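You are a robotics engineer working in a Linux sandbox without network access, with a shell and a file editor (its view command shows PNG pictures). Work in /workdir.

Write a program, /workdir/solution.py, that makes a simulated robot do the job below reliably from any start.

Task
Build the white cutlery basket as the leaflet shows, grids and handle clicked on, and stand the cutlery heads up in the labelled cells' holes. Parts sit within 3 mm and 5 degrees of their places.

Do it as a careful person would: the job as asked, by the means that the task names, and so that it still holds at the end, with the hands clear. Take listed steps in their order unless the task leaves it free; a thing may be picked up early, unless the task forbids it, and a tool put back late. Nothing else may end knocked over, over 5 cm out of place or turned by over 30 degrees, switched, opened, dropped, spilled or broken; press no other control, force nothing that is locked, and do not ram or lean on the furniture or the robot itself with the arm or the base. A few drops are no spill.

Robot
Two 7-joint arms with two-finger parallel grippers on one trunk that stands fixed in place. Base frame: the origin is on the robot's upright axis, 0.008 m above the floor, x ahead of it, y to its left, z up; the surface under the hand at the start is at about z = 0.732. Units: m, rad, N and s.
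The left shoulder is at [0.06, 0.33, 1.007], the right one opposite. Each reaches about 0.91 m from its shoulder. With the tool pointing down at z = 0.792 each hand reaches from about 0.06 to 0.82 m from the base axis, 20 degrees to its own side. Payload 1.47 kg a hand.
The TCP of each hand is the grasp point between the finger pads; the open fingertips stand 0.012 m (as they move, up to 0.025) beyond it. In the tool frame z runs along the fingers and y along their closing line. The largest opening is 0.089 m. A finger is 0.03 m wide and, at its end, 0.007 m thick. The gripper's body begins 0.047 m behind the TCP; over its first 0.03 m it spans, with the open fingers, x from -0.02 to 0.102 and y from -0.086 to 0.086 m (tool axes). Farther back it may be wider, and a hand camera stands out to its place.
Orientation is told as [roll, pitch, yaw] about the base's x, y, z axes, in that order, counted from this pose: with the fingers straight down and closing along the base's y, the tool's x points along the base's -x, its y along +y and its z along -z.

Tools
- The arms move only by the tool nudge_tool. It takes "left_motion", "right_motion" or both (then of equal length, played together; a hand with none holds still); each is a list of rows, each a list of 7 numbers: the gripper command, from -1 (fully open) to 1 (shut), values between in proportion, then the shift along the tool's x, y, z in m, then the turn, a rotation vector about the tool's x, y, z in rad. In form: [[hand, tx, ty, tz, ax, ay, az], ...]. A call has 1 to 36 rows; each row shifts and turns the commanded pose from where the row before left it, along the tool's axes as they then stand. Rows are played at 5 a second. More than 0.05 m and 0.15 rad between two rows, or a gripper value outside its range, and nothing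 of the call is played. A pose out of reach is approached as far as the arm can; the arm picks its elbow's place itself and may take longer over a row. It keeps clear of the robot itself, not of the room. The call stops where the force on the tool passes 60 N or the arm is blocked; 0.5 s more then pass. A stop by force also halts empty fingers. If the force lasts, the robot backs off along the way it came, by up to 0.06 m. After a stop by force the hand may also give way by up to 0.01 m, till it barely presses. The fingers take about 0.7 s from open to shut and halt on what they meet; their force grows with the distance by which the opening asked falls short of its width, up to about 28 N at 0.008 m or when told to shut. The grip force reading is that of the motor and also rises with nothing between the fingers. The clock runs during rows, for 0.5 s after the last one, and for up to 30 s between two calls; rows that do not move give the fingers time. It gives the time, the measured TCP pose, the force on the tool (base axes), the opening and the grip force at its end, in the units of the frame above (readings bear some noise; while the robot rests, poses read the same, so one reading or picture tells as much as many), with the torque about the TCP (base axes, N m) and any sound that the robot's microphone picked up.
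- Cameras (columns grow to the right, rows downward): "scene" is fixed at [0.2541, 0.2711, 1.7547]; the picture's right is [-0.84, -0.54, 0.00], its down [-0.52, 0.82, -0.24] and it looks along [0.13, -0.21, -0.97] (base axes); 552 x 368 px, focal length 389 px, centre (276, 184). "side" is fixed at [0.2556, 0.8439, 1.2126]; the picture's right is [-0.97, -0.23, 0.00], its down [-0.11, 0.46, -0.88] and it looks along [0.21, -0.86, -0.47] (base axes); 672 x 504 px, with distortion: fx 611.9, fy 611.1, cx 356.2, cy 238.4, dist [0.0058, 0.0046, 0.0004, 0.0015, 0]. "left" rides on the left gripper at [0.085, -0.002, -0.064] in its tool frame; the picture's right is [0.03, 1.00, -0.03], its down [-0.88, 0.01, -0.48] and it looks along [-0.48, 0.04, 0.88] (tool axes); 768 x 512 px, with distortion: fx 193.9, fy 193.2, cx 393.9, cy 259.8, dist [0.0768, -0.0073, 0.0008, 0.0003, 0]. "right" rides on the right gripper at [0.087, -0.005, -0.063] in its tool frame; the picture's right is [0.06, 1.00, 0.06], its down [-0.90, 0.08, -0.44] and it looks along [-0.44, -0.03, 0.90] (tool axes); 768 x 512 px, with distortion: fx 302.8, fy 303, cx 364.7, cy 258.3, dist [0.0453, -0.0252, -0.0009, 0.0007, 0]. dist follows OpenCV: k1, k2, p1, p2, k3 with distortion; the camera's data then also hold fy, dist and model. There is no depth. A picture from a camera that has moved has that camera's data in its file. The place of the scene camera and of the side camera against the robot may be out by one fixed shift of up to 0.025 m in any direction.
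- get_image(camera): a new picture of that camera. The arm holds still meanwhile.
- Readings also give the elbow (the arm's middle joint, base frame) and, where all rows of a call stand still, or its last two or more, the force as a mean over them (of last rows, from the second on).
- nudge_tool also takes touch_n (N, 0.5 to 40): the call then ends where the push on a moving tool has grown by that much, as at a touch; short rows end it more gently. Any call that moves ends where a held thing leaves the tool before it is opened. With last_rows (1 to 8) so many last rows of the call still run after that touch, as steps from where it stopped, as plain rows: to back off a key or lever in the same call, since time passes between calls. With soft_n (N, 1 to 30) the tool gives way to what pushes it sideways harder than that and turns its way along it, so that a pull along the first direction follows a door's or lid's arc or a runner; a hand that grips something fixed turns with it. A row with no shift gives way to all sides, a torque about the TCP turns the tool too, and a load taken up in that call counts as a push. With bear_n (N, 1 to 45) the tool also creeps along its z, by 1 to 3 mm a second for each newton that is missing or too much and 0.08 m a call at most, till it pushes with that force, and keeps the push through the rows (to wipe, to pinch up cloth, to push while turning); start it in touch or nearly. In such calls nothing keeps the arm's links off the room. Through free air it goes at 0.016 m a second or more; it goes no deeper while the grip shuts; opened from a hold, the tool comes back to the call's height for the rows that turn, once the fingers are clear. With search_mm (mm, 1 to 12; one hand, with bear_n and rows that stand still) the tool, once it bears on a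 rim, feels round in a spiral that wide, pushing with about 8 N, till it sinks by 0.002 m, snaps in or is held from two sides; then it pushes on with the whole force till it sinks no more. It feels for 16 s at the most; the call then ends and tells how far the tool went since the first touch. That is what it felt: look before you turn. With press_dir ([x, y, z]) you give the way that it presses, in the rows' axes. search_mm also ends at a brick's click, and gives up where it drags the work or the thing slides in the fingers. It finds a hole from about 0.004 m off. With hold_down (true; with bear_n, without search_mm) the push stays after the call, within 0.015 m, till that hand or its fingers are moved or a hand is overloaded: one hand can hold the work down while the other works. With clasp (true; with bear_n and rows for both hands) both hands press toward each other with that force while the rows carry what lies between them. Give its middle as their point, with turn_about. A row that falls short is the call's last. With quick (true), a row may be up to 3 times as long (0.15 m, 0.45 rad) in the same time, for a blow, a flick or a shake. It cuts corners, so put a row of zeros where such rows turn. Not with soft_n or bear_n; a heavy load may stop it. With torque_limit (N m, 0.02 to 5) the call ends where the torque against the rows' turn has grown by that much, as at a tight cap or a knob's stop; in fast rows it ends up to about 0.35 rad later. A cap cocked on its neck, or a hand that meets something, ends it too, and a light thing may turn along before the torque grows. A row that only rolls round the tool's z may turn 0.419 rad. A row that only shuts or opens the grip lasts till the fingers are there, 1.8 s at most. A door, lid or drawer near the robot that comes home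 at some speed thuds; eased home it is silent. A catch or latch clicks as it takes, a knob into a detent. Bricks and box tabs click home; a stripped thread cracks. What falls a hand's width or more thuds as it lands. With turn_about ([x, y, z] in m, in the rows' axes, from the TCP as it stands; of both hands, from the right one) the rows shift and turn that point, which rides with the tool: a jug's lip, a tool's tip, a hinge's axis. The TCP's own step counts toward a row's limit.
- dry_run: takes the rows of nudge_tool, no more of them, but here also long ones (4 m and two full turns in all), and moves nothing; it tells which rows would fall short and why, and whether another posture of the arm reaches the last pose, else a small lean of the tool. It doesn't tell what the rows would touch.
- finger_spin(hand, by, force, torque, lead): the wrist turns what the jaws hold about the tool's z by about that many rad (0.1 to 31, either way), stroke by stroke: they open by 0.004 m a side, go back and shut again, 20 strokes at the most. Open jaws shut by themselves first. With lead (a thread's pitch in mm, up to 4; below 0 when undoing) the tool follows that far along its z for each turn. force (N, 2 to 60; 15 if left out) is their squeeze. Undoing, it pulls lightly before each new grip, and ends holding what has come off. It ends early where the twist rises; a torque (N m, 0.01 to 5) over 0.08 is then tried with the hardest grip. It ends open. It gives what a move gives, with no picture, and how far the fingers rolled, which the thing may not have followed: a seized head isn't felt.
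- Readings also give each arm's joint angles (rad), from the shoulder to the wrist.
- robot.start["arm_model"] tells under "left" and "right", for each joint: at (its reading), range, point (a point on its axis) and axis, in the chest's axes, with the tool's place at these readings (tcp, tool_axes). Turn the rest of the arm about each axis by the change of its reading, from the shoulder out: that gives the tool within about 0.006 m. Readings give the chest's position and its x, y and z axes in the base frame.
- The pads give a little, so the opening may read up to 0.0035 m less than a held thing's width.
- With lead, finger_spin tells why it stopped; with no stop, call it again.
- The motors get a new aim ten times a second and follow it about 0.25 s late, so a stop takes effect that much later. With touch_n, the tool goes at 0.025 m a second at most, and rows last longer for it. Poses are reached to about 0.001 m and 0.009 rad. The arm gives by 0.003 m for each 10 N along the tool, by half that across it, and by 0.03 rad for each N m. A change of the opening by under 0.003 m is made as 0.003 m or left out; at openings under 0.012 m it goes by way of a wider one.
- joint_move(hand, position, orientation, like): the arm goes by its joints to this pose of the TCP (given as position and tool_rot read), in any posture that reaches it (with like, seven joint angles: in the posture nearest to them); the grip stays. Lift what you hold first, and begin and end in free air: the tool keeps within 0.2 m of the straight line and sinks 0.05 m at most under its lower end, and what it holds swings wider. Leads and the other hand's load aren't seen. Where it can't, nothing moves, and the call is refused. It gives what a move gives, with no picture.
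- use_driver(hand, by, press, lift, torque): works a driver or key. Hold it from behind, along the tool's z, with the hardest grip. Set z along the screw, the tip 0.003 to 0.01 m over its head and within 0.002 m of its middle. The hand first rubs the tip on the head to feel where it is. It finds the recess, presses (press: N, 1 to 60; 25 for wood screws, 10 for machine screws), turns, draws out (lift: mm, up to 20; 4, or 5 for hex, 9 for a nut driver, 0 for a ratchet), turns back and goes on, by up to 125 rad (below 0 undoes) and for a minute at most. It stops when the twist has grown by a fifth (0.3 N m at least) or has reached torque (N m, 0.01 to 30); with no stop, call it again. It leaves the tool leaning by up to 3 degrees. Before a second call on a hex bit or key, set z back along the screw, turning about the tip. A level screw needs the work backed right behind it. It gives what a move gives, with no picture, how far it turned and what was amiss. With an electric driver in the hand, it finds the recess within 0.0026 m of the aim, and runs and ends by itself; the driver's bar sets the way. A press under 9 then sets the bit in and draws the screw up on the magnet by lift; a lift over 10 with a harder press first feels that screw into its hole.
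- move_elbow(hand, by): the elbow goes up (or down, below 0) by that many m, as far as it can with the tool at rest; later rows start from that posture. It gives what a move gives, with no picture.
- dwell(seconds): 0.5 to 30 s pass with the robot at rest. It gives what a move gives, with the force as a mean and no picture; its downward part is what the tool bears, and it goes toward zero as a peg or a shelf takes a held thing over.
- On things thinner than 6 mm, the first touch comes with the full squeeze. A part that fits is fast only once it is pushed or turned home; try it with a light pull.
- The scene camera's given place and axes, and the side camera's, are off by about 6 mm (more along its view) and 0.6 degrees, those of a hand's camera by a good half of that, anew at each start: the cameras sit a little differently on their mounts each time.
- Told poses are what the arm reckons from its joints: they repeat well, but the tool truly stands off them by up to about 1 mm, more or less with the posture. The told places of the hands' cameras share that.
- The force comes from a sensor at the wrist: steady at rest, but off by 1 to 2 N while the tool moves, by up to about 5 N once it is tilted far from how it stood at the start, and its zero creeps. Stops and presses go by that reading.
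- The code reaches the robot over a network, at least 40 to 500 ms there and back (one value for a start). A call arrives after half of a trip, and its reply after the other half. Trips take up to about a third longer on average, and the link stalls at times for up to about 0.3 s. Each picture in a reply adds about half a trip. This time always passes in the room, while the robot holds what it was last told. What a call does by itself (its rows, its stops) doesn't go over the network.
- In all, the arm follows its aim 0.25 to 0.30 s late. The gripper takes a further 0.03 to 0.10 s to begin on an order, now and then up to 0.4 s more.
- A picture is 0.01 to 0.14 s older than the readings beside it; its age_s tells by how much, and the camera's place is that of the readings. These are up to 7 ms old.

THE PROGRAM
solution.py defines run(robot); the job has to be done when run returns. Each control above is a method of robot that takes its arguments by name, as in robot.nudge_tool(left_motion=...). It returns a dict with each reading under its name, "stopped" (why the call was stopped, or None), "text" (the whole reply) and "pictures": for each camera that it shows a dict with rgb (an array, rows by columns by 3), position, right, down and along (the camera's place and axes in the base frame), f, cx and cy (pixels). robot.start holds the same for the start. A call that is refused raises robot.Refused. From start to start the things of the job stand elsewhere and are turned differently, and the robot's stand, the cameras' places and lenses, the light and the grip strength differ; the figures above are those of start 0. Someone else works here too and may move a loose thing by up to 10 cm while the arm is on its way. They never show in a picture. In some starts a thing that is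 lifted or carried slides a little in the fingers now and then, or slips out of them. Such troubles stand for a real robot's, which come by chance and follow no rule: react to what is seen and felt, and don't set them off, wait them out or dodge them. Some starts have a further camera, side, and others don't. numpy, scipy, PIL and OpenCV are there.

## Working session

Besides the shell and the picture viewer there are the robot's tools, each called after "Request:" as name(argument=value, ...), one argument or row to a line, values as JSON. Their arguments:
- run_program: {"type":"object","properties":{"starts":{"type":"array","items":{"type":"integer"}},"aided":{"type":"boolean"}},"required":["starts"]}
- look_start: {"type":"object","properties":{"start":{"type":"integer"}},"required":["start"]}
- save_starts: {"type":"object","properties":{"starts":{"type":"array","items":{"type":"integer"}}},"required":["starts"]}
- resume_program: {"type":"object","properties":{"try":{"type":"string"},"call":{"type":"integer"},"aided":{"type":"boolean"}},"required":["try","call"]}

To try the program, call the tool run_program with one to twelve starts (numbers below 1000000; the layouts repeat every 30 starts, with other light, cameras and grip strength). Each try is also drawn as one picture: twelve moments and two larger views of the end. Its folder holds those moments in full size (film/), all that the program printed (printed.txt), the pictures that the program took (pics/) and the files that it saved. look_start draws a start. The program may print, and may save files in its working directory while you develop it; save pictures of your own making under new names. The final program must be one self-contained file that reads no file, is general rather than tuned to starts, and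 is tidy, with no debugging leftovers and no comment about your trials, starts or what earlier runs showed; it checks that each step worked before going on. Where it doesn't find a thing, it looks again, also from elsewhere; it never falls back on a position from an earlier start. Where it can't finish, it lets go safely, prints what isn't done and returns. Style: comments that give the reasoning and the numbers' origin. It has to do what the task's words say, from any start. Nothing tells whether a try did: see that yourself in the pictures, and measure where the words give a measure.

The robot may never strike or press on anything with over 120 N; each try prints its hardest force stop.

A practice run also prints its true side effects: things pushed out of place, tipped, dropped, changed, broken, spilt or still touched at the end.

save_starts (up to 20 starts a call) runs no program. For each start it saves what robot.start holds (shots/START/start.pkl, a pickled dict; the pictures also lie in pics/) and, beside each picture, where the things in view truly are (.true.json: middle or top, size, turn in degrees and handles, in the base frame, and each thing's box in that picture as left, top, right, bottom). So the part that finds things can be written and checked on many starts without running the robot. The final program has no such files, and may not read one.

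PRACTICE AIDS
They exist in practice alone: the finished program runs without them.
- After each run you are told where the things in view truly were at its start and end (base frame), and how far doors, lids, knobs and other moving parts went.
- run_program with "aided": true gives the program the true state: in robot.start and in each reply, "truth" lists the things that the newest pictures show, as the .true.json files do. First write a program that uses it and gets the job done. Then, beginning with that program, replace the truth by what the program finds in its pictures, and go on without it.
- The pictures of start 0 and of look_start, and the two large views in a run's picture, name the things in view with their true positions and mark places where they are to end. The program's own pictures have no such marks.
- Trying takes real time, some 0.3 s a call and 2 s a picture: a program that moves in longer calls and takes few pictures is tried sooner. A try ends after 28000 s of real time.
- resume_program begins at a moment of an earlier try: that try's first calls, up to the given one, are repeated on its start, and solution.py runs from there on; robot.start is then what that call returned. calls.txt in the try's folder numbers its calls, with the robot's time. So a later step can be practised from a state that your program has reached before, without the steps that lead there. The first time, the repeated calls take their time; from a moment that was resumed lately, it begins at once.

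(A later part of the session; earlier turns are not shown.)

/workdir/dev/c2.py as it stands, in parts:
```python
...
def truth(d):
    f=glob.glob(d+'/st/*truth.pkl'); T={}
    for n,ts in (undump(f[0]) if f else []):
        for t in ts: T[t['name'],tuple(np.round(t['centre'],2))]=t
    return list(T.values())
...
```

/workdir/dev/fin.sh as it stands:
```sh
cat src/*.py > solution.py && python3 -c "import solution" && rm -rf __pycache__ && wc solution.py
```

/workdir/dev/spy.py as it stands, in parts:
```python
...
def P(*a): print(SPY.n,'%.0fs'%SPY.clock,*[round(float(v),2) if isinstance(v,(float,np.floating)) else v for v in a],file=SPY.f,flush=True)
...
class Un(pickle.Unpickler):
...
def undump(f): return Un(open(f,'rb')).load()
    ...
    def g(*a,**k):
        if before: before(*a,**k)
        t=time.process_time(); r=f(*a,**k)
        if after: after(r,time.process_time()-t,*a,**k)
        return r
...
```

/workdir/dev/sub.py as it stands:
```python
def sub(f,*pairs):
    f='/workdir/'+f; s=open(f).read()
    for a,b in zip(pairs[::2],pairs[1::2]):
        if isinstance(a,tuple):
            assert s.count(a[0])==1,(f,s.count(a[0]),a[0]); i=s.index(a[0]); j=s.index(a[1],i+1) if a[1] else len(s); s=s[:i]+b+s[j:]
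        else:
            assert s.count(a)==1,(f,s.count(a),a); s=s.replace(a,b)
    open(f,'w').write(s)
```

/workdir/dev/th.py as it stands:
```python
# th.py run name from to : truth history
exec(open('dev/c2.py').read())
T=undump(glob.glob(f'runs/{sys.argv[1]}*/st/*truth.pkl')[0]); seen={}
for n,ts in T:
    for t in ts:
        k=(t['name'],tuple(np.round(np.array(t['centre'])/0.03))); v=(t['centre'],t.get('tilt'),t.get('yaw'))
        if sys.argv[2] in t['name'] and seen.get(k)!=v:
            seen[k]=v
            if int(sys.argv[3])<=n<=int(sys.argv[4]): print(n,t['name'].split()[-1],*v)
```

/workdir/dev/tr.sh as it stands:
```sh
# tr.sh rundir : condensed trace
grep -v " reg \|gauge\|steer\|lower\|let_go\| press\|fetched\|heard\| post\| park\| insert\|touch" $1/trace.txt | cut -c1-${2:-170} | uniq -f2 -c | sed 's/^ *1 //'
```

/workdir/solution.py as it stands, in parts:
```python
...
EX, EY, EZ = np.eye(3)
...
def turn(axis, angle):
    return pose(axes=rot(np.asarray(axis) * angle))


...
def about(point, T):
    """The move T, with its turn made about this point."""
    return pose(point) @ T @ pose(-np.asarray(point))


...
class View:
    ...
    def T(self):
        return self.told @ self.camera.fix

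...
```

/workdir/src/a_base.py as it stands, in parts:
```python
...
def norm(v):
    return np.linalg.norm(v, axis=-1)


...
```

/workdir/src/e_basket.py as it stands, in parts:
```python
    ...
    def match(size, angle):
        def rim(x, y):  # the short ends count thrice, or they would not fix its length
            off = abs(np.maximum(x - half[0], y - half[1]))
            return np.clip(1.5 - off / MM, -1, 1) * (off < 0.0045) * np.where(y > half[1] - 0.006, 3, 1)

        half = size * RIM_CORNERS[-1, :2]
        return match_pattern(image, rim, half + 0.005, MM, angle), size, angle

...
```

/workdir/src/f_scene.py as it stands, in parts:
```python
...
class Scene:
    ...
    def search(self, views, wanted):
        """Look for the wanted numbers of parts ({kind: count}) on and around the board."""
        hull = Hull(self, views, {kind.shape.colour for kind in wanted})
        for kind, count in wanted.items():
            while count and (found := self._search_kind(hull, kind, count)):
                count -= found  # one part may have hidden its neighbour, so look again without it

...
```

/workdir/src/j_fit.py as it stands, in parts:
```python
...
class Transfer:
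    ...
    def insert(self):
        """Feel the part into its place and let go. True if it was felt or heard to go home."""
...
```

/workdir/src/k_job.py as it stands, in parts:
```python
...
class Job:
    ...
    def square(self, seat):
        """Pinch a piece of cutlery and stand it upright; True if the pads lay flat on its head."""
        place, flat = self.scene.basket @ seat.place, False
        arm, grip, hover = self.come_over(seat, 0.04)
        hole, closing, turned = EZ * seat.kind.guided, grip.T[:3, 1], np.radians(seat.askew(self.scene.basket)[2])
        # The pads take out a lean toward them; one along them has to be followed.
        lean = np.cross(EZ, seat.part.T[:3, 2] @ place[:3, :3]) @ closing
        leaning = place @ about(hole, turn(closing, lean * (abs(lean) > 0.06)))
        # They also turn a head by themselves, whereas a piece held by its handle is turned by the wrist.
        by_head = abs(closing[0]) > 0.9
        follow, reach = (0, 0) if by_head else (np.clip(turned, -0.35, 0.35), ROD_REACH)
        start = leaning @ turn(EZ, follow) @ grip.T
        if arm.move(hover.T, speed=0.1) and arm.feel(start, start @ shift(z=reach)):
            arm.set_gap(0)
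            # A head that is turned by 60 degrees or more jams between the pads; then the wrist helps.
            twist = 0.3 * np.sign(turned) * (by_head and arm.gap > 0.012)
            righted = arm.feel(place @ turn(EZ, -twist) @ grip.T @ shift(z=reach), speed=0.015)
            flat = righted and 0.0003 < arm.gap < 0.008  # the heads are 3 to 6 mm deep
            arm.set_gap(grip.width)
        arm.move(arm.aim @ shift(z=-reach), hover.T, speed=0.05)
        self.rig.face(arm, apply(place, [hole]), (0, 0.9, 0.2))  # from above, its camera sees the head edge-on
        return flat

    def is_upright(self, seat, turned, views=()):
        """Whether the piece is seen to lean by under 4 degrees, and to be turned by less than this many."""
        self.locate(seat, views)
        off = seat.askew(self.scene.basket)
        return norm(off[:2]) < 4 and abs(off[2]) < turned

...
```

```bash
cd /workdir; ls runs/056_start1008 runs/056_start1008/film | head -40; grep -n "HOLE\|CELL_Y\|^RIM\|^SOCKET" src/c_shapes.py; sed -n '/^def cutlery/,/^def kit/p' src/c_shapes.py
```

```text
runs/056_start1008:
calls.txt
film
film.png
pics
printed.txt
solution.py

runs/056_start1008/film:
00_0s.png
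01_34s.png
02_78s.png
03_115s.png
04_225s.png
05_314s.png
06_483s.png
07_665s.png
08_823s.png
09_963s.png
10_1189s.png
11_1383s.png
170:RIM = np.array([51.6, 255.2, 81.2])
172:SLOT_Y, CELL_Y, HOLE_Y = 42.3, 84.5, 20.6
173:SOCKET = np.array([32.8, 42.6, 73.2])
280:        shape.oval((0, side * HOLE_Y, GRID_TOP), (14.5, 14.5, 0), EZ, DARK_INSIDE)
281:        shape.oval((0, side * HOLE_Y, 0), (14.5, 14.5, 0), -EZ, DARK_INSIDE)
def cutlery_kind(scale, name, colour, outline, edge):
    """A round handle, a flat neck and a head with this outline and thickness at its edge."""
    shape = Shape(scale, colour).box((0, 0, ROD / 2), (11.2, 11.2, ROD), 5.6)
    shape.end((0, 0, 0), 7, -EZ).end((0, 0, ROD), 7, EZ)
    head, (_, start), (half, end) = Shape(scale), outline[0], np.max(outline, axis=0)
    head.box((0, 0, (ROD + start) / 2), (2, 5.4, start - ROD)).plate([(2.7, ROD + 2), (2.7, start)], 2)
    head.box((0, 0, (start + end) / 2), (4, 2 * half, end - start)).plate(outline, edge)
    top = RIM[2] - PLUG + GRID_TOP - FLOOR
    kind = Kind(name, shape, ROD / 2, top, top - 12, 2.0, head=head)
    # At 68 mm the fingers just clear the rack's upper rail.
    for z, past, lean, roll in itertools.product((68, 50), (9, 4.5), (0, 0.12, -0.12, 0.24, -0.24),
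                                                 (0, 0.2, -0.2, 0.4, -0.4, 0.7, -0.7)):
        for axes in (rot(EZ * roll), rot(EZ * (roll + np.pi))):
            kind.grips += kind.pinch((0, 0, z), past, axes @ EY, axes @ rot(EY * lean) @ EX, 11.2,
                                     abs(68 - z) / 12 + (9 - past) / 5 + abs(lean) + abs(roll))
    # Once it stands in its hole, fingers that shut on the head's faces turn it square.
    for gap, y, z, lean in itertools.product((44, 32, 22), (0, -7), (0, 9), [*LEANS, 0.52, -0.52, 1.4, -1.4]):
        kind.finishes += kind.pinch((0, y, (start + end) / 2 + z), 8, EX, rot(EX * lean) @ -EZ, gap,
                                    abs(lean) + (44 - gap - y + 2 * z) / 25)
    # A level hand reaches farther. It comes down in front of the 16 mm of handle that stand out of the grid.
    kind.finishes += kind.pinch((0, 0, top + 17), 9 - ROD_REACH / MM, EY, EX, 28, 12)
    kind.finishes = [grip._replace(releases=[grip.width]) for grip in kind.finishes]
    return kind


def kit(scale):
```

View /workdir/runs/056_start1008/film.png

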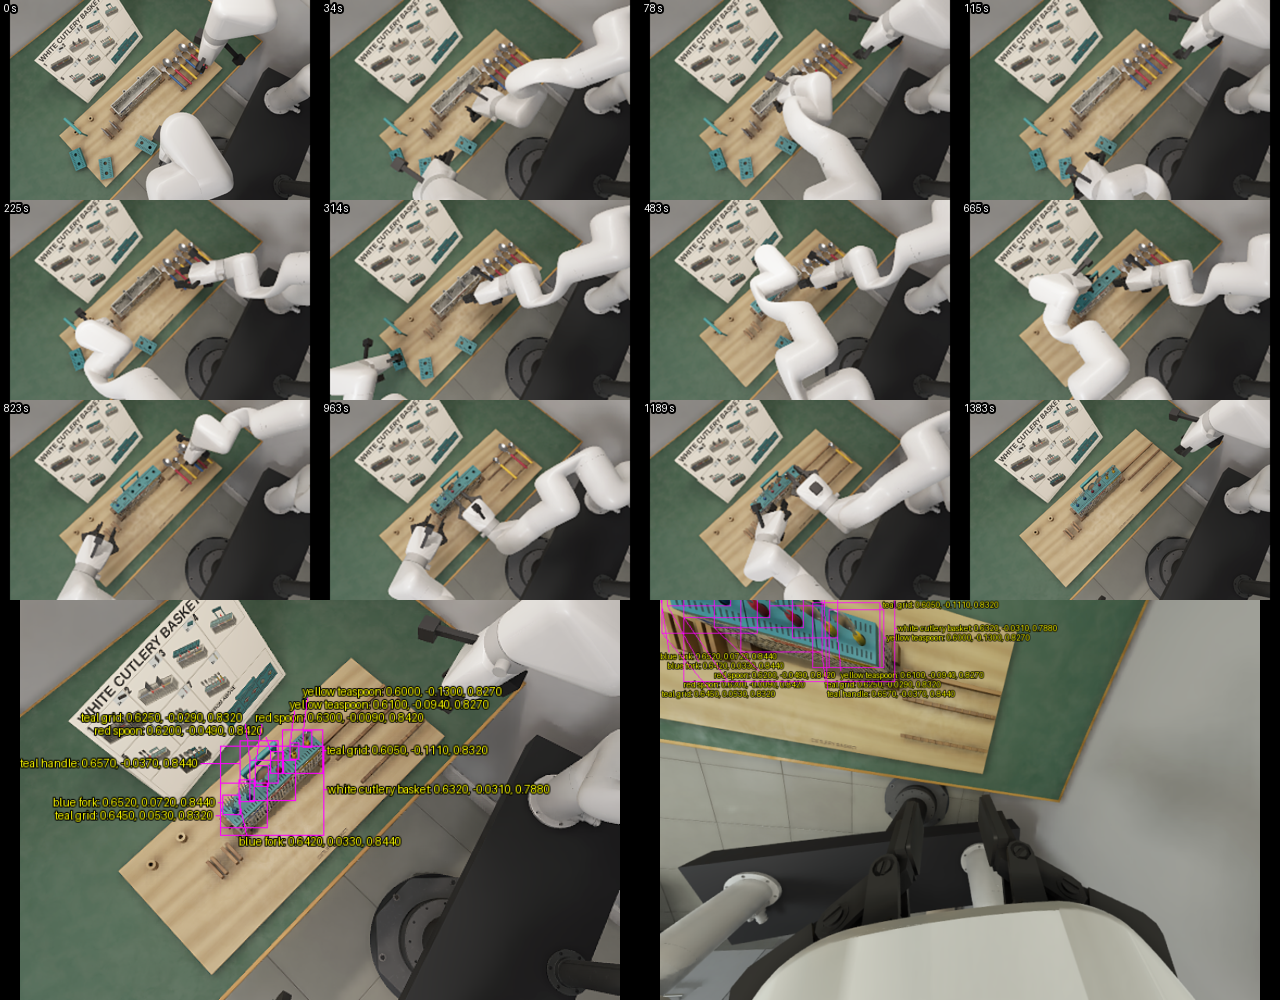

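```bash
cd /workdir && cat > dev/t78.py <<'E'
# offsets of the cutlery from the holes; input rows: name, yaw, 3 grids xy, 6 pieces xy (mm)
import numpy as np,sys
def off(name,yaw,G,C):
    G=np.array(sorted(G.tolist(),key=lambda g:g[1])); C=np.array(sorted(C.tolist(),key=lambda g:g[1]))
    u=G[2]-G[0]; k=np.linalg.norm(u)/169; u/=np.linalg.norm(u); a=np.radians(yaw); u=(u-np.array([np.cos(a),np.sin(a)]))/2; n=np.array([u[1],-u[0]])
    Y=np.array([-105.1,-63.9,-20.6,20.6,63.9,105.1])*k; D=C-G.mean(0); E=np.c_[D@n,D@u-Y]
    print(name,'k %.3f'%k,*['(%.1f %.1f)'%tuple(e) for e in E],'max %.1f'%np.linalg.norm(E,axis=1).max()); return E
if __name__=='__main__':
  for l in sys.stdin:
    v=list(map(float,l.split())); P=np.array(v[2:]).reshape(-1,2); off(int(v[0]),v[1],P[:3],P[3:])
E
python3 dev/t78.py <<'E'
1000 -94 542 -33 535 -119 548 52 550 73 548 31 539 -54 542 -12 532 -141 536 -97
1001 -85 499 143 507 55 492 230 494 209 491 251 500 123 497 164 508 34 504 75
1002 -86 640 -99 635 -17 629 65 632 45 628 84 635 -37 633 3 641 -119 638 -81
1003 -92.6 661 -154 668 13 664 -70 670 34 668 -7 664 -50 663 -89 660 -175 662 -133
1004 -80 683 -38 698 -120 669 45 666 65 674 26 681 -17 687 -58 694 -102 702 -141
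1005 -95 541 -85 556 79 549 -3 555 59 559 98 546 -23 550 17 540 -104 543 -66
1006 -101 563 43 547 -37 531 -118 559 23 567 62 550 -18 543 -57 535 -98 527 -136
1007 -89 457 -72 453 95 455 11 453 75 454 115 456 -9 455 32 457 -93 457 -52
1008 -104 625 -29 605 -111 645 53 652 72 642 33 620 -49 630 -9 610 -94 600 -130
1009 -83.4 483 -43 473 42 463 126 467 106 462 148 474 21 470 62 480 -25 485 -65
E
cat > dev/t79.py <<'E'
exec(open('dev/c2.py').read()); sys.path.insert(0,'dev'); from t78 import off
A=[];TI=[]
for d in sys.argv[1:]:
    f=glob.glob(d+'/st/*truth.pkl')
    if not f: continue
    for n,ts in undump(f[0])[::-1][:12]:
        G=[t['centre'][:2] for t in ts if 'grid' in t['name']]; c=[t for t in ts if t['name'].split()[-1] in('fork','spoon','teaspoon')]
        if len(G)==3 and len(c)==6: break
    else: continue
    if min(t['centre'][2] for t in c)<0.8: continue
    yaw=np.mean([(t['yaw']+180)%180-180 for t in ts if 'grid' in t['name'] or 'handle' in t['name']])
    A.append(off(d[-3:],yaw,np.array(G)*1000,np.array([t['centre'][:2] for t in c])*1000)); TI+=[t.get('tilt') for t in c]
A=np.array(A); print(A.mean(0).round(1).tolist(),A.std(0).round(1).tolist(),collections.Counter(TI)); print(c[0]); print(np.sort(norm(A).ravel())[-15:].round(1),A.shape)
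E
python3 dev/t79.py runs/055_* runs/052_* runs/051_* runs/048_* | tail -22
```

```text
1000 k 1.015 (-1.8 -1.4) (-1.0 0.9) (-1.2 0.1) (-1.2 0.4) (1.6 -0.2) (0.6 0.0) max 2.3
1001 k 1.039 (-0.7 0.2) (-1.2 -1.4) (-1.0 1.8) (-0.5 0.0) (0.4 0.1) (1.0 -0.6) max 2.0
1002 k 0.973 (-0.7 0.0) (-1.0 -1.9) (-1.0 0.1) (-0.3 0.0) (1.6 -0.1) (0.3 -1.0) max 2.2
1003 k 0.989 (0.2 -0.8) (0.4 0.5) (-0.5 1.7) (-1.2 -0.1) (0.9 0.2) (1.1 0.5) max 1.7
1004 k 0.991 (0.5 -0.8) (-0.6 -1.9) (0.1 -0.2) (1.3 0.3) (1.8 1.0) (0.7 -0.1) max 2.1
1005 k 0.974 (0.4 1.0) (-0.0 -1.0) (-0.9 -0.1) (-0.5 -0.0) (0.8 0.0) (1.3 -0.9) max 1.6
1006 k 0.971 (-0.6 1.4) (-0.1 0.2) (-0.1 -0.1) (-0.8 -0.5) (0.1 -0.6) (0.5 -0.8) max 1.5
1007 k 0.988 (-0.2 -0.5) (0.7 -0.2) (0.6 0.0) (0.4 0.3) (-0.7 0.5) (1.1 -0.2) max 1.2
1008 k 0.999 (-0.1 0.9) (1.0 -2.9) (-0.1 -0.0) (0.1 0.0) (1.7 0.4) (2.0 -0.5) max 3.0
1009 k 1.007 (-0.5 -1.5) (-0.8 -2.7) (-1.4 0.1) (-0.6 -0.2) (1.5 0.2) (1.4 1.1) max 2.8
336 k 1.018 (0.8 -0.0) (-0.0 -1.0) (-0.8 -1.0) (-0.6 -1.0) (0.7 -0.0) (0.9 -1.0) max 1.3
337 k 0.973 (0.8 2.1) (-1.0 -0.0) (-0.1 -1.0) (-0.2 1.0) (1.7 0.1) (0.8 -1.0) max 2.2
338 k 0.973 (-0.8 1.9) (-0.4 -2.0) (-0.6 -0.0) (-1.4 -0.1) (1.6 -0.9) (-0.3 -0.0) max 2.1
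340 k 1.021 (-0.6 1.9) (-0.7 -0.0) (-1.0 -1.1) (0.8 -0.9) (1.3 0.1) (1.2 -0.9) max 2.0
341 k 1.039 (-0.0 0.5) (1.6 -0.3) (0.5 -0.0) (-0.7 1.4) (1.0 -0.6) (0.7 -0.2) max 1.6
342 k 0.967 (-0.6 0.1) (0.1 0.3) (1.0 0.5) (-0.2 0.8) (1.6 -0.1) (2.2 -0.8) max 2.4
345 k 0.980 (0.0 -0.1) (-0.6 -0.3) (-0.5 0.4) (-0.2 0.2) (1.0 0.0) (1.4 -1.2) max 1.8
346 k 0.971 (-1.8 2.2) (-0.3 1.2) (0.8 0.1) (0.4 -1.2) (1.7 1.8) (1.8 -2.5) max 3.1
347 k 0.988 (-1.1 1.6) (-0.3 0.8) (1.6 2.0) (0.4 0.3) (-1.7 0.6) (1.1 -2.2) max 2.6
330 k 0.983 (-1.4 1.2) (-1.9 -0.3) (-0.5 -0.8) (-1.1 -1.3) (1.3 -0.7) (1.7 0.8) max 1.9
332 k 1.000 (0.5 2.4) (0.2 0.2) (1.0 1.9) (-0.3 -1.3) (1.4 -1.6) (1.2 -0.8) max 2.5
335 k 1.025 (0.3 1.0) (0.4 -0.9) (-0.1 -0.0) (-0.2 0.0) (0.5 -1.0) (0.5 -1.9) max 2.0
343 k 0.983 (-0.5 1.2) (-0.3 0.8) (-0.1 -0.8) (-0.9 -0.3) (-0.7 -0.8) (1.5 -0.2) max 1.5
344 k 0.997 (-0.2 0.3) (-0.4 -1.2) (-0.8 0.4) (-2.0 -0.9) (1.6 -0.0) (-0.7 -1.2) max 2.2
350 k 1.030 (-0.1 0.3) (-0.6 -0.9) (-0.7 -0.2) (-1.0 0.7) (-1.1 0.4) (0.4 -1.0) max 1.2
322 k 0.992 (-1.3 0.1) (-0.9 -1.4) (-0.0 -0.8) (-0.8 -0.4) (0.9 1.4) (0.2 0.8) max 1.6
331 k 0.978 (-0.3 1.1) (0.6 -0.0) (-0.0 1.0) (-1.1 0.1) (-0.0 -1.0) (0.1 -0.0) max 1.2
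334 k 1.001 (-0.8 -0.6) (-0.5 0.9) (-0.3 0.3) (0.6 -0.4) (1.8 -1.2) (0.9 -0.5) max 2.2
339 k 1.037 (1.4 1.8) (1.2 -0.2) (0.1 1.0) (0.3 1.0) (-0.3 -0.0) (-0.0 0.0) max 2.2
[[-0.5, 0.9], [-0.4, -0.1], [-0.2, 0.3], [-0.5, 0.1], [0.8, 0.2], [0.8, -0.6]] [[0.8, 0.9], [0.7, 0.8], [1.0, 0.9], [0.8, 0.8], [1.0, 0.9], [0.7, 0.9]] Counter({0: 166, 1: 10, 3: 2, 2: 1, 4: 1})
{'name': 'blue fork', 'centre': [0.716, 0.181, 0.853], 'size': [0.023, 0.011, 0.191], 'yaw': -79.0, 'tilt': 0, 'foot_top_z': [0.758, 0.949]}
[2.2 2.2 2.2 2.2 2.2 2.3 2.4 2.5 2.5 2.5 2.6 2.8 2.8 3.  3.1] (30, 6, 2)
```

```bash
cd /workdir && python3 - <<'E'
import re,glob,numpy as np,collections
R=[]
for f in glob.glob('runs/0[45]*/trace.txt'):
    prev=''
    for l in open(f):
        m=re.match(r'(\d+) \S+ locate (fork|spoon|teaspoon) \[(.*?)\] \[(.*?)\] (\S+) \(\'true\', (\d+), (-?\d+)\)',l)
        if m: R.append((f[5:17],int(m[1]),m[2],np.array(m[4].split(),float),int(m[6]),int(m[7]),'square' in prev))
        if ' reg ' not in l and 'park' not in l: prev=l
print(len(R))
S=[r for r in R if r[6]]
for t in range(0,9):
    a=np.array([r[3] for r in S if r[4]==t]).reshape(-1,3)
    if len(a): n=np.hypot(a[:,0],a[:,1]); print('true',t,len(a),'seen norm pct',np.percentile(n,[0,5,50,95,99,100]).round(1),'|rx|',np.percentile(abs(a[:,0]),[5,50,95,99,100]).round(1),'|ry|',np.percentile(abs(a[:,1]),[50,95,100]).round(1))
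for r in S:
    if 2<=r[4]<=7: print(r)
print('yaw after accepted',collections.Counter(r[5] for r in S if np.hypot(*r[3][:2])<4 and abs(r[3][2])<20))
E
```

```text
1044
true 0 309 seen norm pct [0.  0.1 0.8 2.1 2.7 3.3] |rx| [0.  0.1 0.7 1.6 2.3] |ry| [0.8 2.  3.3]
true 1 20 seen norm pct [0.2 0.4 1.2 1.7 1.8 1.8] |rx| [0.  0.4 0.8 1.  1.1] |ry| [1.  1.7 1.8]
true 2 11 seen norm pct [0.8 1.  2.  2.7 2.8 2.8] |rx| [0.  1.2 2.4 2.5 2.5] |ry| [1.4 1.8 1.9]
true 3 3 seen norm pct [2.5 2.6 3.3 3.8 3.9 3.9] |rx| [2.  3.3 3.7 3.7 3.7] |ry| [1.2 1.6 1.7]
('045_start329', 508, 'teaspoon', array([-3.7, -1.2, -0.1]), 3, 0, True)
('051_start332', 521, 'spoon', array([-1.1,  0.6, -0.3]), 2, 0, True)
('044_start312', 576, 'teaspoon', array([-0.8,  0. ,  0.7]), 2, 0, True)
('055_start348', 613, 'spoon', array([ 0.4,  1.4, -0.5]), 2, 0, True)
('055_start354', 843, 'spoon', array([-0. ,  1.4, -0.2]), 2, 0, True)
('044_start315', 414, 'spoon', array([ 2.4, -1. ,  1.6]), 2, 0, True)
('055_start358', 867, 'spoon', array([ 0. ,  1.9, -0. ]), 2, 0, True)
('042_start302', 601, 'teaspoon', array([ 1.2, -1.6,  0.6]), 2, 0, True)
('048_start322', 874, 'spoon', array([-1.6,  1.6,  0. ]), 2, 0, True)
('055_start351', 762, 'teaspoon', array([-1.8,  1.7,  2.4]), 3, 0, True)
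('052_start340', 626, 'spoon', array([ 3.3, -0.5, -0.2]), 3, -1, True)
('055_start356', 597, 'spoon', array([2.3, 1.6, 0.2]), 2, 0, True)
('055_start357', 586, 'spoon', array([-1.5,  1.4,  0.6]), 2, 0, True)
('052_start333', 539, 'spoon', array([ 2.5, -0.4, -0.9]), 2, 0, True)
yaw after accepted Counter({0: 279, -1: 28, 1: 25, 3: 2, 10: 1, 6: 1, -9: 1, 7: 1, -6: 1, -2: 1})
```

```bash
cd /workdir && python3 - <<'E'
import re,glob,numpy as np,collections
for f in sorted(glob.glob('runs/0[45]*/trace.txt')):
    L=[l.rstrip() for l in open(f) if ' reg ' not in l and 'park' not in l]
    for i,l in enumerate(L):
        m=re.match(r'(\d+) \S+ locate (fork|spoon|teaspoon) \[(.*?)\] \[(.*?)\] (\S+) \(\'true\', (\d+), (-?\d+)\)',l)
        if m and 'square' in L[i-1] and abs(int(m[7]))>2 and int(m[6])<4 and abs(int(m[7]))<20: print(f[5:17],*[x[:110] for x in L[i-1:i+3]],sep='\n   ')
    k=len(L)-1
    while k>0 and ('locate' in L[k] or ' end' in L[k]):
        m=re.search(r"\('true', (\d+), (-?\d+)\)",L[k])
        if m and (int(m[1])>2 or abs(int(m[2]))>2): print('END',f[5:17],L[k][:110])
        k-=1
E
```

```text
040_start309
   531 1240s square False [12.0]
   533 1240s locate teaspoon [-0.5  0.5 -0.1] [ 0.1 -1.7  3. ] 81:49 ('true', 0, 3) cpu 1.78
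   533 1240s PLAN teaspoon right cost 0.2 at [-151.3 -248.4   18. ] tilt90 yaw-169 open 39.61 to [   0.  -108.9  
   537 1257s  post True [  70. -215.  309.] cpu 0.53
040_start309
   578 1359s square False [11.2]
   580 1359s locate teaspoon [-0.1 -0.7 -1.5] [-0.2 -0.1  9.8] 86:48 ('true', 1, 10) cpu 1.88
   580 1359s  finish left 12.2 29.02 cpu 1.58
   591 1392s square False [15.2]
040_start309
   591 1392s square False [15.2]
   593 1392s locate teaspoon [ 0.3 -0.1 -1.2] [ 0.4 -0.9  7.2] 84:49 ('true', 0, 6) cpu 1.9
   593 1392s  finish left 12.2 29.02 cpu 1.57
   604 1425s square False [11.6]
040_start309
   604 1425s square False [11.6]
   606 1425s locate teaspoon [ 0.3  0.7 -1.3] [-0.3 -1.3 -9.1] 85:48 ('true', 1, -9) cpu 1.99
   606 1425s  finish left 12.0 29.02 cpu 1.63
   617 1458s square False [16.8]
040_start309
   617 1458s square False [16.8]
   619 1458s locate teaspoon [-0.1 -0.5 -1.6] [ 1.1 -0.4  3.6] 88:49 ('true', 0, 3) cpu 1.77
   619 1458s  finish left 12.2 29.02 cpu 1.55
   630 1488s square False [11.6]
040_start309
   630 1488s square False [11.6]
   632 1488s locate teaspoon [ 0.3 -0.8 -0.9] [ 0.  -1.3  6.5] 85:49 ('true', 1, 7) cpu 1.73
   632 1488s  finish left 12.2 29.02 cpu 1.51
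   643 1520s square False [12.0]
040_start309
   643 1520s square False [12.0]
   645 1520s locate teaspoon [ 0.5  0.8 -1.1] [ 0.3 -1.7 -5. ] 83:47 ('true', 1, -6) cpu 1.8
   652 1536s locate fork [ 0.7  0.5 -1. ] [-0.   0.  -4.2] 89:59/89:41 ('true', 0, 0) cpu 1.62
   652 1536s locate fork [ 0.5 -0.5 -1.4] [ 0.1  0.2 -5.1] 79:55/78:43 ('true', 0, 0) cpu 1.61
END 040_start309 652 1536s locate teaspoon [ 0.3  0.5 -1. ] [-0.2 -1.4  2.9] 69:34/86:37 ('true', 0, 3) cpu 1.9
END 040_start309 645 1520s locate teaspoon [ 0.5  0.8 -1.1] [ 0.3 -1.7 -5. ] 83:47 ('true', 1, -6) cpu 1.8
END 045_start329 561 1166s locate teaspoon [ 0.9  0.2 -0.2] [-3.5 -1.  -3.6] 71:36/75:45 ('true', 3, 0) cpu 1.97
END 052_start340 768 1335s locate spoon [-0.5 -0.3 -0.4] [ 3.1 -1.3 -0.3] 83:65/86:66 ('true', 3, -1) cpu 2.18
END 055_start351 783 1211s locate teaspoon [ 0.3  0.7 -0.2] [-2.   1.4  3.1] 75:29/77:46 ('true', 3, 0) cpu 2.22
END 055_start351 762 1184s locate teaspoon [ 0.   1.  -0.9] [-1.8  1.7  2.4] 86:50 ('true', 3, 0) cpu 1.31
END 055_start353 814 1315s locate spoon [ 0.6 -0.5 -0.3] [ 0.7  1.4 -5.2] 80:50 ('true', 4, 0) cpu 1.07
```

```bash
cd /workdir && python3 dev/th.py 055_start353 'red spoon' 520 830 | tail -32; echo; python3 dev/th.py 055_start354 'red spoon' 835 1000 | tail -12; bash dev/tr.sh runs/055_start353 130 | tail -8
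```

```text
552 spoon [0.424, -0.129, 0.765] 90 -85.0
553 spoon [0.424, -0.128, 0.79] 90 -85.0
554 spoon [0.364, -0.159, 0.935] 90 -85.0
555 spoon [0.322, -0.175, 0.907] 89 -38.0
556 spoon [0.306, -0.209, 0.89] 98 13.0
557 spoon [0.328, -0.244, 0.892] 104 62.0
558 spoon [0.384, -0.251, 0.914] 96 108.0
559 spoon [0.449, -0.202, 0.955] 72 158.0
560 spoon [0.488, -0.093, 1.001] 39 -151.0
561 spoon [0.462, 0.056, 1.036] 0 -120.0
563 spoon [0.462, 0.056, 0.943] 0 -121.0
566 spoon [0.459, 0.055, 0.933] 0 -121.0
569 spoon [0.459, 0.055, 0.934] 0 -121.0
570 spoon [0.46, 0.055, 0.914] 0 -121.0
571 spoon [0.459, 0.057, 0.885] 0 -121.0
573 spoon [0.46, 0.057, 0.841] 0 -127.0
593 spoon [0.459, 0.056, 0.841] 1 -126.0
594 spoon [0.458, 0.056, 0.841] 1 -108.0
595 spoon [0.459, 0.057, 0.841] 0 -108.0
614 spoon [0.458, 0.057, 0.841] 0 -85.0
616 spoon [0.458, 0.058, 0.841] 0 -85.0
750 spoon [0.457, 0.097, 0.841] 4 -84.0
750 spoon [0.458, 0.058, 0.841] 0 -84.0
763 spoon [0.461, 0.097, 0.842] 8 -84.0
763 spoon [0.465, 0.058, 0.842] 6 -84.0
782 spoon [0.459, 0.097, 0.842] 7 -84.0
782 spoon [0.463, 0.058, 0.842] 4 -84.0
783 spoon [0.458, 0.097, 0.841] 5 -84.0
783 spoon [0.462, 0.058, 0.842] 3 -84.0
784 spoon [0.457, 0.097, 0.841] 4 -84.0
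784 spoon [0.457, 0.058, 0.841] 0 -84.0

893 spoon [0.627, -0.002, 0.84] 0 -80.0
894 spoon [0.621, 0.039, 0.84] 0 -81.0
937 spoon [0.628, -0.002, 0.84] 0 -80.0
937 spoon [0.621, 0.039, 0.84] 0 -80.0
938 spoon [0.627, -0.002, 0.84] 0 -80.0
791 1279s locate teaspoon [-1.1  0.7 -0.5] [-0.4 -2.   2.4] 80:44/60:40 ('true', 0, 0) cpu 2.48
814 1315s locate fork [-0.5  0.1 -1. ] [-0.3  0.1 -3.3] 89:58 ('true', 0, 0) cpu 0.87
814 1315s locate fork [-1.1  0.6 -0.7] [ 0.5 -0.6 -3.7] 80:56 ('true', 0, 0) cpu 0.9
814 1315s locate spoon [ 0.6 -0.5 -0.3] [ 0.7  1.4 -5.2] 80:50 ('true', 4, 0) cpu 1.07
814 1315s locate spoon [-0.8  0.6  0.2] [ 0.4 -2.8  0.3] 75:55 ('true', 0, 0) cpu 1.06
814 1315s locate teaspoon [-0.3 -0.1 -0.9] [-1.3 -0.9  0.5] 76:33 ('true', 0, 0) cpu 1.03
814 1315s locate teaspoon [-0.6  0.5 -1.7] [-1.3 -1.4  2.7] 87:35 ('true', 0, 0) cpu 1.07
823 1334s end 139.92
```

```bash
cd /workdir && sed -n '/^706 .*PLAN/,/^791/p' runs/055_start353/trace.txt | cut -c1-170; python3 dev/th.py 055_start353 'yellow teaspoon' 742 792 | tail -22;  python3 dev/th.py 055_start353 'white cutlery basket' 700 792 | tail; sed -n 746,752p runs/055_start353/calls.txt | cut -c1-260; ls runs/055_start353/pics | tail -12
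```

```text
706 1140s PLAN teaspoon right cost 0.4 at [-143.8 -347.    18.3] tilt90 yaw-174 open 21.12 to [   0.  -104.3    3.7] tilt0 yaw-175 h 43.0 cpu 3.73
706 1140s  park left
721 1167s  post True [  15. -226.  305.] cpu 0.5
729 1181s fetched gap 11.6/11.1 y 86:80 [0.6 0.8 0. ]; y 86:89 [-0.6 -0.1 -0. ]; y 87:92 [-0.2 -0.1 -0. ];
741 1197s  reg 91:452/79:153 [-0.82 -0.11 -0.02] [-0.5 -0.4 -0.3] [0.6 0.5 0.2]
741 1197s gauge [ -3.2   -0.42 102.87] r[-0.3 -0.1 -0.4] F[-0.7 -0.1 -0.4] gap11.6 slid [-0.6  0.7  2. ] [0.  0.2 0.2] 70:32/91:54 1 cpu 0.29
742 1200s  steer [ 0.13 -0.12 92.06] r[-0.  -0.2  0.1] F[-0.5 -0.2 -0.2] gap11.6 
744 1200s  reg 92:441/62:125 [0.24 0.05 0.14] [-0.2 -0.4 -0.2] [ 0.3  0.4 -0. ]
744 1200s gauge [ 0.07  0.2  90.79] r[ 0.1 -0.3  0.2] F[-0.5 -0.2 -0.2] gap11.6 slid [0.5 0.6 2.3] [0.  0.3 0.1] 71:29/87:42 1 cpu 0.31
745 1202s  steer [-0.06  0.32 91.69] r[ 0.  -0.3  0.3] F[-0.4 -0.1 -0.3] gap11.6 
746 1204s  lower [ 0.94  0.22 71.69] r[ 0.  -0.3  0.3] F[-0.4 -0.4 -0.5] gap11.6 True
747 1207s  lower [ 0.61 -0.47 42.19] r[ 0.1 -0.3  0.2] F[-0.5 -0.4 -0.5] gap11.6 True
750 1212s TROUBLE the hand caught on the teaspoon yellow 71:29/87:42;
753 1214s  reg 89:454/65:140 [0.38 0.28 0.07] [-0.  -0.2 -0.1] [ 0.1  0.2 -0.1]
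753 1214s locate teaspoon [-0.2 -0.   0.1] [ -5.6  -9.6 -39.2] 63:38 ('true', 14, -46) cpu 1.34
753 1214s  finish left 0.0 43.67 cpu 0.71
773 1251s square False [21.2]
775 1251s  reg 37:468/57:128 [0. 0. 0.] [0. 0. 0.] [0. 0. 0.]
775 1251s  reg 77:369/68:137 [ 3.96 -0.24  1.32] [-0.6 -0.1 -0.6] [ 0.6  0.1 -0.7]
775 1251s locate teaspoon [-0.3 -0.5 -1.6] [ -7.7  -7.  -29.8] 49:41/72:35 ('true', 11, -39) cpu 2.31
775 1251s  finish left 0.0 43.67 cpu 0.67
789 1279s square True [5.2]
791 1279s  reg 42:405/70:154 [0. 0. 0.] [0. 0. 0.] [0. 0. 0.]
742 teaspoon [0.467, -0.027, 0.918] 0 -127.0
745 teaspoon [0.467, -0.027, 0.919] 0 -127.0
746 teaspoon [0.467, -0.027, 0.899] 0 -127.0
747 teaspoon [0.467, -0.026, 0.87] 0 -127.0
749 teaspoon [0.467, -0.026, 0.828] 1 -126.0
750 teaspoon [0.462, 0.014, 0.827] 0 -85.0
750 teaspoon [0.469, -0.028, 0.825] 14 -130.0
751 teaspoon [0.463, 0.014, 0.827] 0 -85.0
763 teaspoon [0.468, 0.015, 0.828] 5 -84.0
763 teaspoon [0.472, -0.027, 0.826] 11 -127.0
764 teaspoon [0.468, 0.014, 0.828] 5 -84.0
764 teaspoon [0.472, -0.027, 0.827] 11 -122.0
765 teaspoon [0.472, -0.027, 0.827] 11 -123.0
782 teaspoon [0.467, 0.014, 0.827] 4 -84.0
782 teaspoon [0.471, -0.027, 0.827] 7 -85.0
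783 teaspoon [0.464, 0.014, 0.827] 1 -84.0
783 teaspoon [0.47, -0.028, 0.827] 2 -84.0
784 teaspoon [0.463, 0.014, 0.827] 0 -84.0
784 teaspoon [0.466, -0.026, 0.827] 0 -84.0
763 basket [0.466, 0.077, 0.789] 3 -84.0
782 basket [0.465, 0.077, 0.789] 2 -84.0
783 basket [0.465, 0.077, 0.788] 1 -84.0
746 1204.4 s nudge_tool
747 1206.7 s nudge_tool
748 1208.0 s nudge_tool
749 1209.6 s nudge_tool
750 1211.6 s nudge_tool
751 1214.5 s nudge_tool
752 1214.7 s get_image
834_left.json
834_left.png
835_right.json
835_right.png
850_left.json
850_left.png
851_right.json
851_right.png
873_left.json
873_left.png
874_right.json
874_right.png
```

```bash
cd /workdir && for x in 045_start329:508 052_start340:626 055_start351:762 044_start315:414 052_start333:539 055_start356:597; do d=${x%:*}; n=${x#*:}; echo $d; bash dev/tr.sh runs/$d 120 | grep -B3 "^$n .*locate"; done; python3 dev/th.py 052_start340 'red spoon' 598 770 | tail; python3 dev/th.py 055_start351 'yellow teaspoon' 735 790 | tail; python3 dev/th.py 045_start329 'yellow teaspoon' 480 520 | tail -8
```

```text
045_start329
489 1013s locate teaspoon [ 0.5  0.  -0.2] [-2.9 -0.8  3.8] 60:36/85:35 ('true', 3, 3) cpu 2.99
489 1013s  finish left 0.49 44.61 cpu 0.94
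506 1055s square True [5.1]
508 1055s locate teaspoon [ 0.3 -0.3  0.1] [-3.7 -1.2 -0.1] 75:39 ('true', 3, 0) cpu 1.64
052_start340
602 1041s locate spoon [ 1.1  0.4 -0.2] [  2.3   0.9 -36.9] 79:62/76:48 ('true', 3, -36) cpu 2.21
602 1041s  finish left 0.0 44.82 cpu 0.69
624 1083s square True [5.2]
626 1083s locate spoon [-1.4 -0.3 -0. ] [ 3.3 -0.5 -0.2] 82:71/78:50 ('true', 3, -1) cpu 2.14
055_start351
738 1145s locate teaspoon [-0.5 -0.3  0.4] [-0.1 -3.4 -6.1] 83:54 ('true', 0, -9) cpu 1.39
738 1145s  finish right 0.0 43.65 cpu 0.81
760 1184s square True [5.2]
762 1184s locate teaspoon [ 0.   1.  -0.9] [-1.8  1.7  2.4] 86:50 ('true', 3, 0) cpu 1.31
044_start315
396 794s  finish left 0.0 43.12 cpu 0.87
408 828s TROUBLE no free way for the left hand red 47:56/37:76; red 41:56/30:73;
408 828s square True [5.3]
414 834s locate spoon [-0.6 -1.1 -0.9] [ 2.4 -1.   1.6] 74:69 ('true', 2, 0) cpu 2.36
052_start333
515 1006s locate spoon [ 0.   0.1 -0.5] [ -0.2  -1.  -19.3] 82:64/79:77 ('true', 0, -19) cpu 2.23
515 1006s  finish left 0.0 45.3 cpu 0.67
537 1053s square True [5.3]
539 1053s locate spoon [-1.4 -1.2 -0.3] [ 2.5 -0.4 -0.9] 87:69/84:78 ('true', 2, 0) cpu 2.28
055_start356
575 898s locate spoon [-0.3  0.5 -0.5] [ -0.2  -1.1 -24.9] 86:61/81:77 ('true', 0, -24) cpu 2.24
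575 898s  finish left 0.0 43.05 cpu 0.68
595 933s square True [5.1]
597 933s locate spoon [-0.3 -0.9 -0.3] [2.3 1.6 0.2] 67:74/81:78 ('true', 2, 0) cpu 2.22
599 spoon [0.54, -0.055, 0.843] 3 -130.0
614 spoon [0.538, -0.055, 0.843] 3 -95.0
735 teaspoon [0.606, -0.06, 0.82] 0 -104.0
750 teaspoon [0.604, -0.059, 0.82] 0 -95.0
752 teaspoon [0.607, -0.058, 0.82] 3 -95.0
482 teaspoon [0.444, -0.058, 0.929] 1 -97.0
483 teaspoon [0.444, -0.058, 0.908] 1 -97.0
484 teaspoon [0.444, -0.058, 0.877] 1 -97.0
486 teaspoon [0.443, -0.058, 0.836] 3 -86.0
487 teaspoon [0.445, -0.058, 0.836] 3 -85.0
500 teaspoon [0.444, -0.058, 0.836] 3 -88.0
502 teaspoon [0.445, -0.058, 0.836] 3 -88.0
```

```bash
cd /workdir && python3 - <<'E'
import re,glob,numpy as np,collections
R=[]
for f in glob.glob('runs/0[45]*/trace.txt'):
    L=[l for l in open(f) if ' reg ' not in l and 'park' not in l]
    for l,nx in zip(L,L[1:]):
        m=re.match(r'(\d+) \S+ locate (fork|spoon|teaspoon) \[(.*?)\] \[(.*?)\] (\S+) \(\'true\', (\d+), (-?\d+)\)',l)
        if m and 'finish' in nx: R.append((int(m[6]),abs(float(m[4].split()[0]))))
R=np.array(R)
for t in range(0,8):
    a=R[R[:,0]==t,1]; print(t,len(a),np.sort(a)[-9:])
E
```

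```text
0 291 [1.1 1.1 1.1 1.3 1.4 1.4 1.5 1.6 1.7]
1 28 [0.9 1.  1.1 1.2 1.2 1.2 1.3 1.5 1.5]
2 3 [0.2 1.7 2. ]
3 5 [0.4 0.9 2.3 2.9 3. ]
4 2 [3.7 4.2]
5 3 [0.5 4.4 4.7]
6 2 [0.9 1.9]
7 0 []
```

```bash
cd /workdir && PYTHONPATH=dev python3 - <<'E'
from sub import sub
sub('src/k_job.py','''        # The pads take out a lean toward them; one along them has to be followed.
        lean = np.cross(EZ, seat.part.T[:3, 2] @ place[:3, :3]) @ closing
        leaning = place @ about(hole, turn(closing, lean * (abs(lean) > 0.06)))
        # They also turn a head by themselves, whereas a piece held by its handle is turned by the wrist.
        by_head = abs(closing[0]) > 0.9
''','''        # The pads take out a lean toward them; one along them has to be followed, if it is beyond the
        # cameras' error. That is 2 degrees along the basket and 3.5 across it.
        lean, by_head = np.cross(EZ, seat.part.T[:3, 2] @ place[:3, :3]) @ closing, abs(closing[0]) > 0.9
        leaning = place @ about(hole, turn(closing, lean * (abs(lean) > np.radians(2 if by_head else 3.5))))
        # They also turn a head by themselves, whereas a piece held by its handle is turned by the wrist.
''','''        """Whether the piece is seen to lean by under 4 degrees, and to be turned by less than this many."""
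''','''        """Whether the piece is seen to be turned by less than this many degrees, and not to lean.

        The limits, 2.8 degrees along the basket and 4 across it, lie just over the cameras' error.
        """
''','''norm(off[:2]) < 4 and''','''norm(off[:2] / (2.8, 4)) < 1 and''')
E
sed -i 's/        # They also turn a head by themselves,/        # The pads also turn a head by themselves,/' src/k_job.py; bash dev/fin.sh && awk 'length>120' solution.py; diff solution.py old/final_v1.py; cp solution.py old/final_v2.py
```

```text
  2283  15058 118164 solution.py
2167,2171c2167,2171
<         # The pads take out a lean toward them; one along them has to be followed, if it is beyond the
<         # cameras' error. That is 2 degrees along the basket and 3.5 across it.
<         lean, by_head = np.cross(EZ, seat.part.T[:3, 2] @ place[:3, :3]) @ closing, abs(closing[0]) > 0.9
<         leaning = place @ about(hole, turn(closing, lean * (abs(lean) > np.radians(2 if by_head else 3.5))))
<         # The pads also turn a head by themselves, whereas a piece held by its handle is turned by the wrist.
---
>         # The pads take out a lean toward them; one along them has to be followed.
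>         lean = np.cross(EZ, seat.part.T[:3, 2] @ place[:3, :3]) @ closing
>         leaning = place @ about(hole, turn(closing, lean * (abs(lean) > 0.06)))
>         # They also turn a head by themselves, whereas a piece held by its handle is turned by the wrist.
>         by_head = abs(closing[0]) > 0.9
2186,2189c2186
<         """Whether the piece is seen to be turned by less than this many degrees, and not to lean.
< 
<         The limits, 2.8 degrees along the basket and 4 across it, lie just over the cameras' error.
<         """
---
>         """Whether the piece is seen to lean by under 4 degrees, and to be turned by less than this many."""
2192c2189
<         return norm(off[:2] / (2.8, 4)) < 1 and abs(off[2]) < turned
---
>         return norm(off[:2]) < 4 and abs(off[2]) < turned
```

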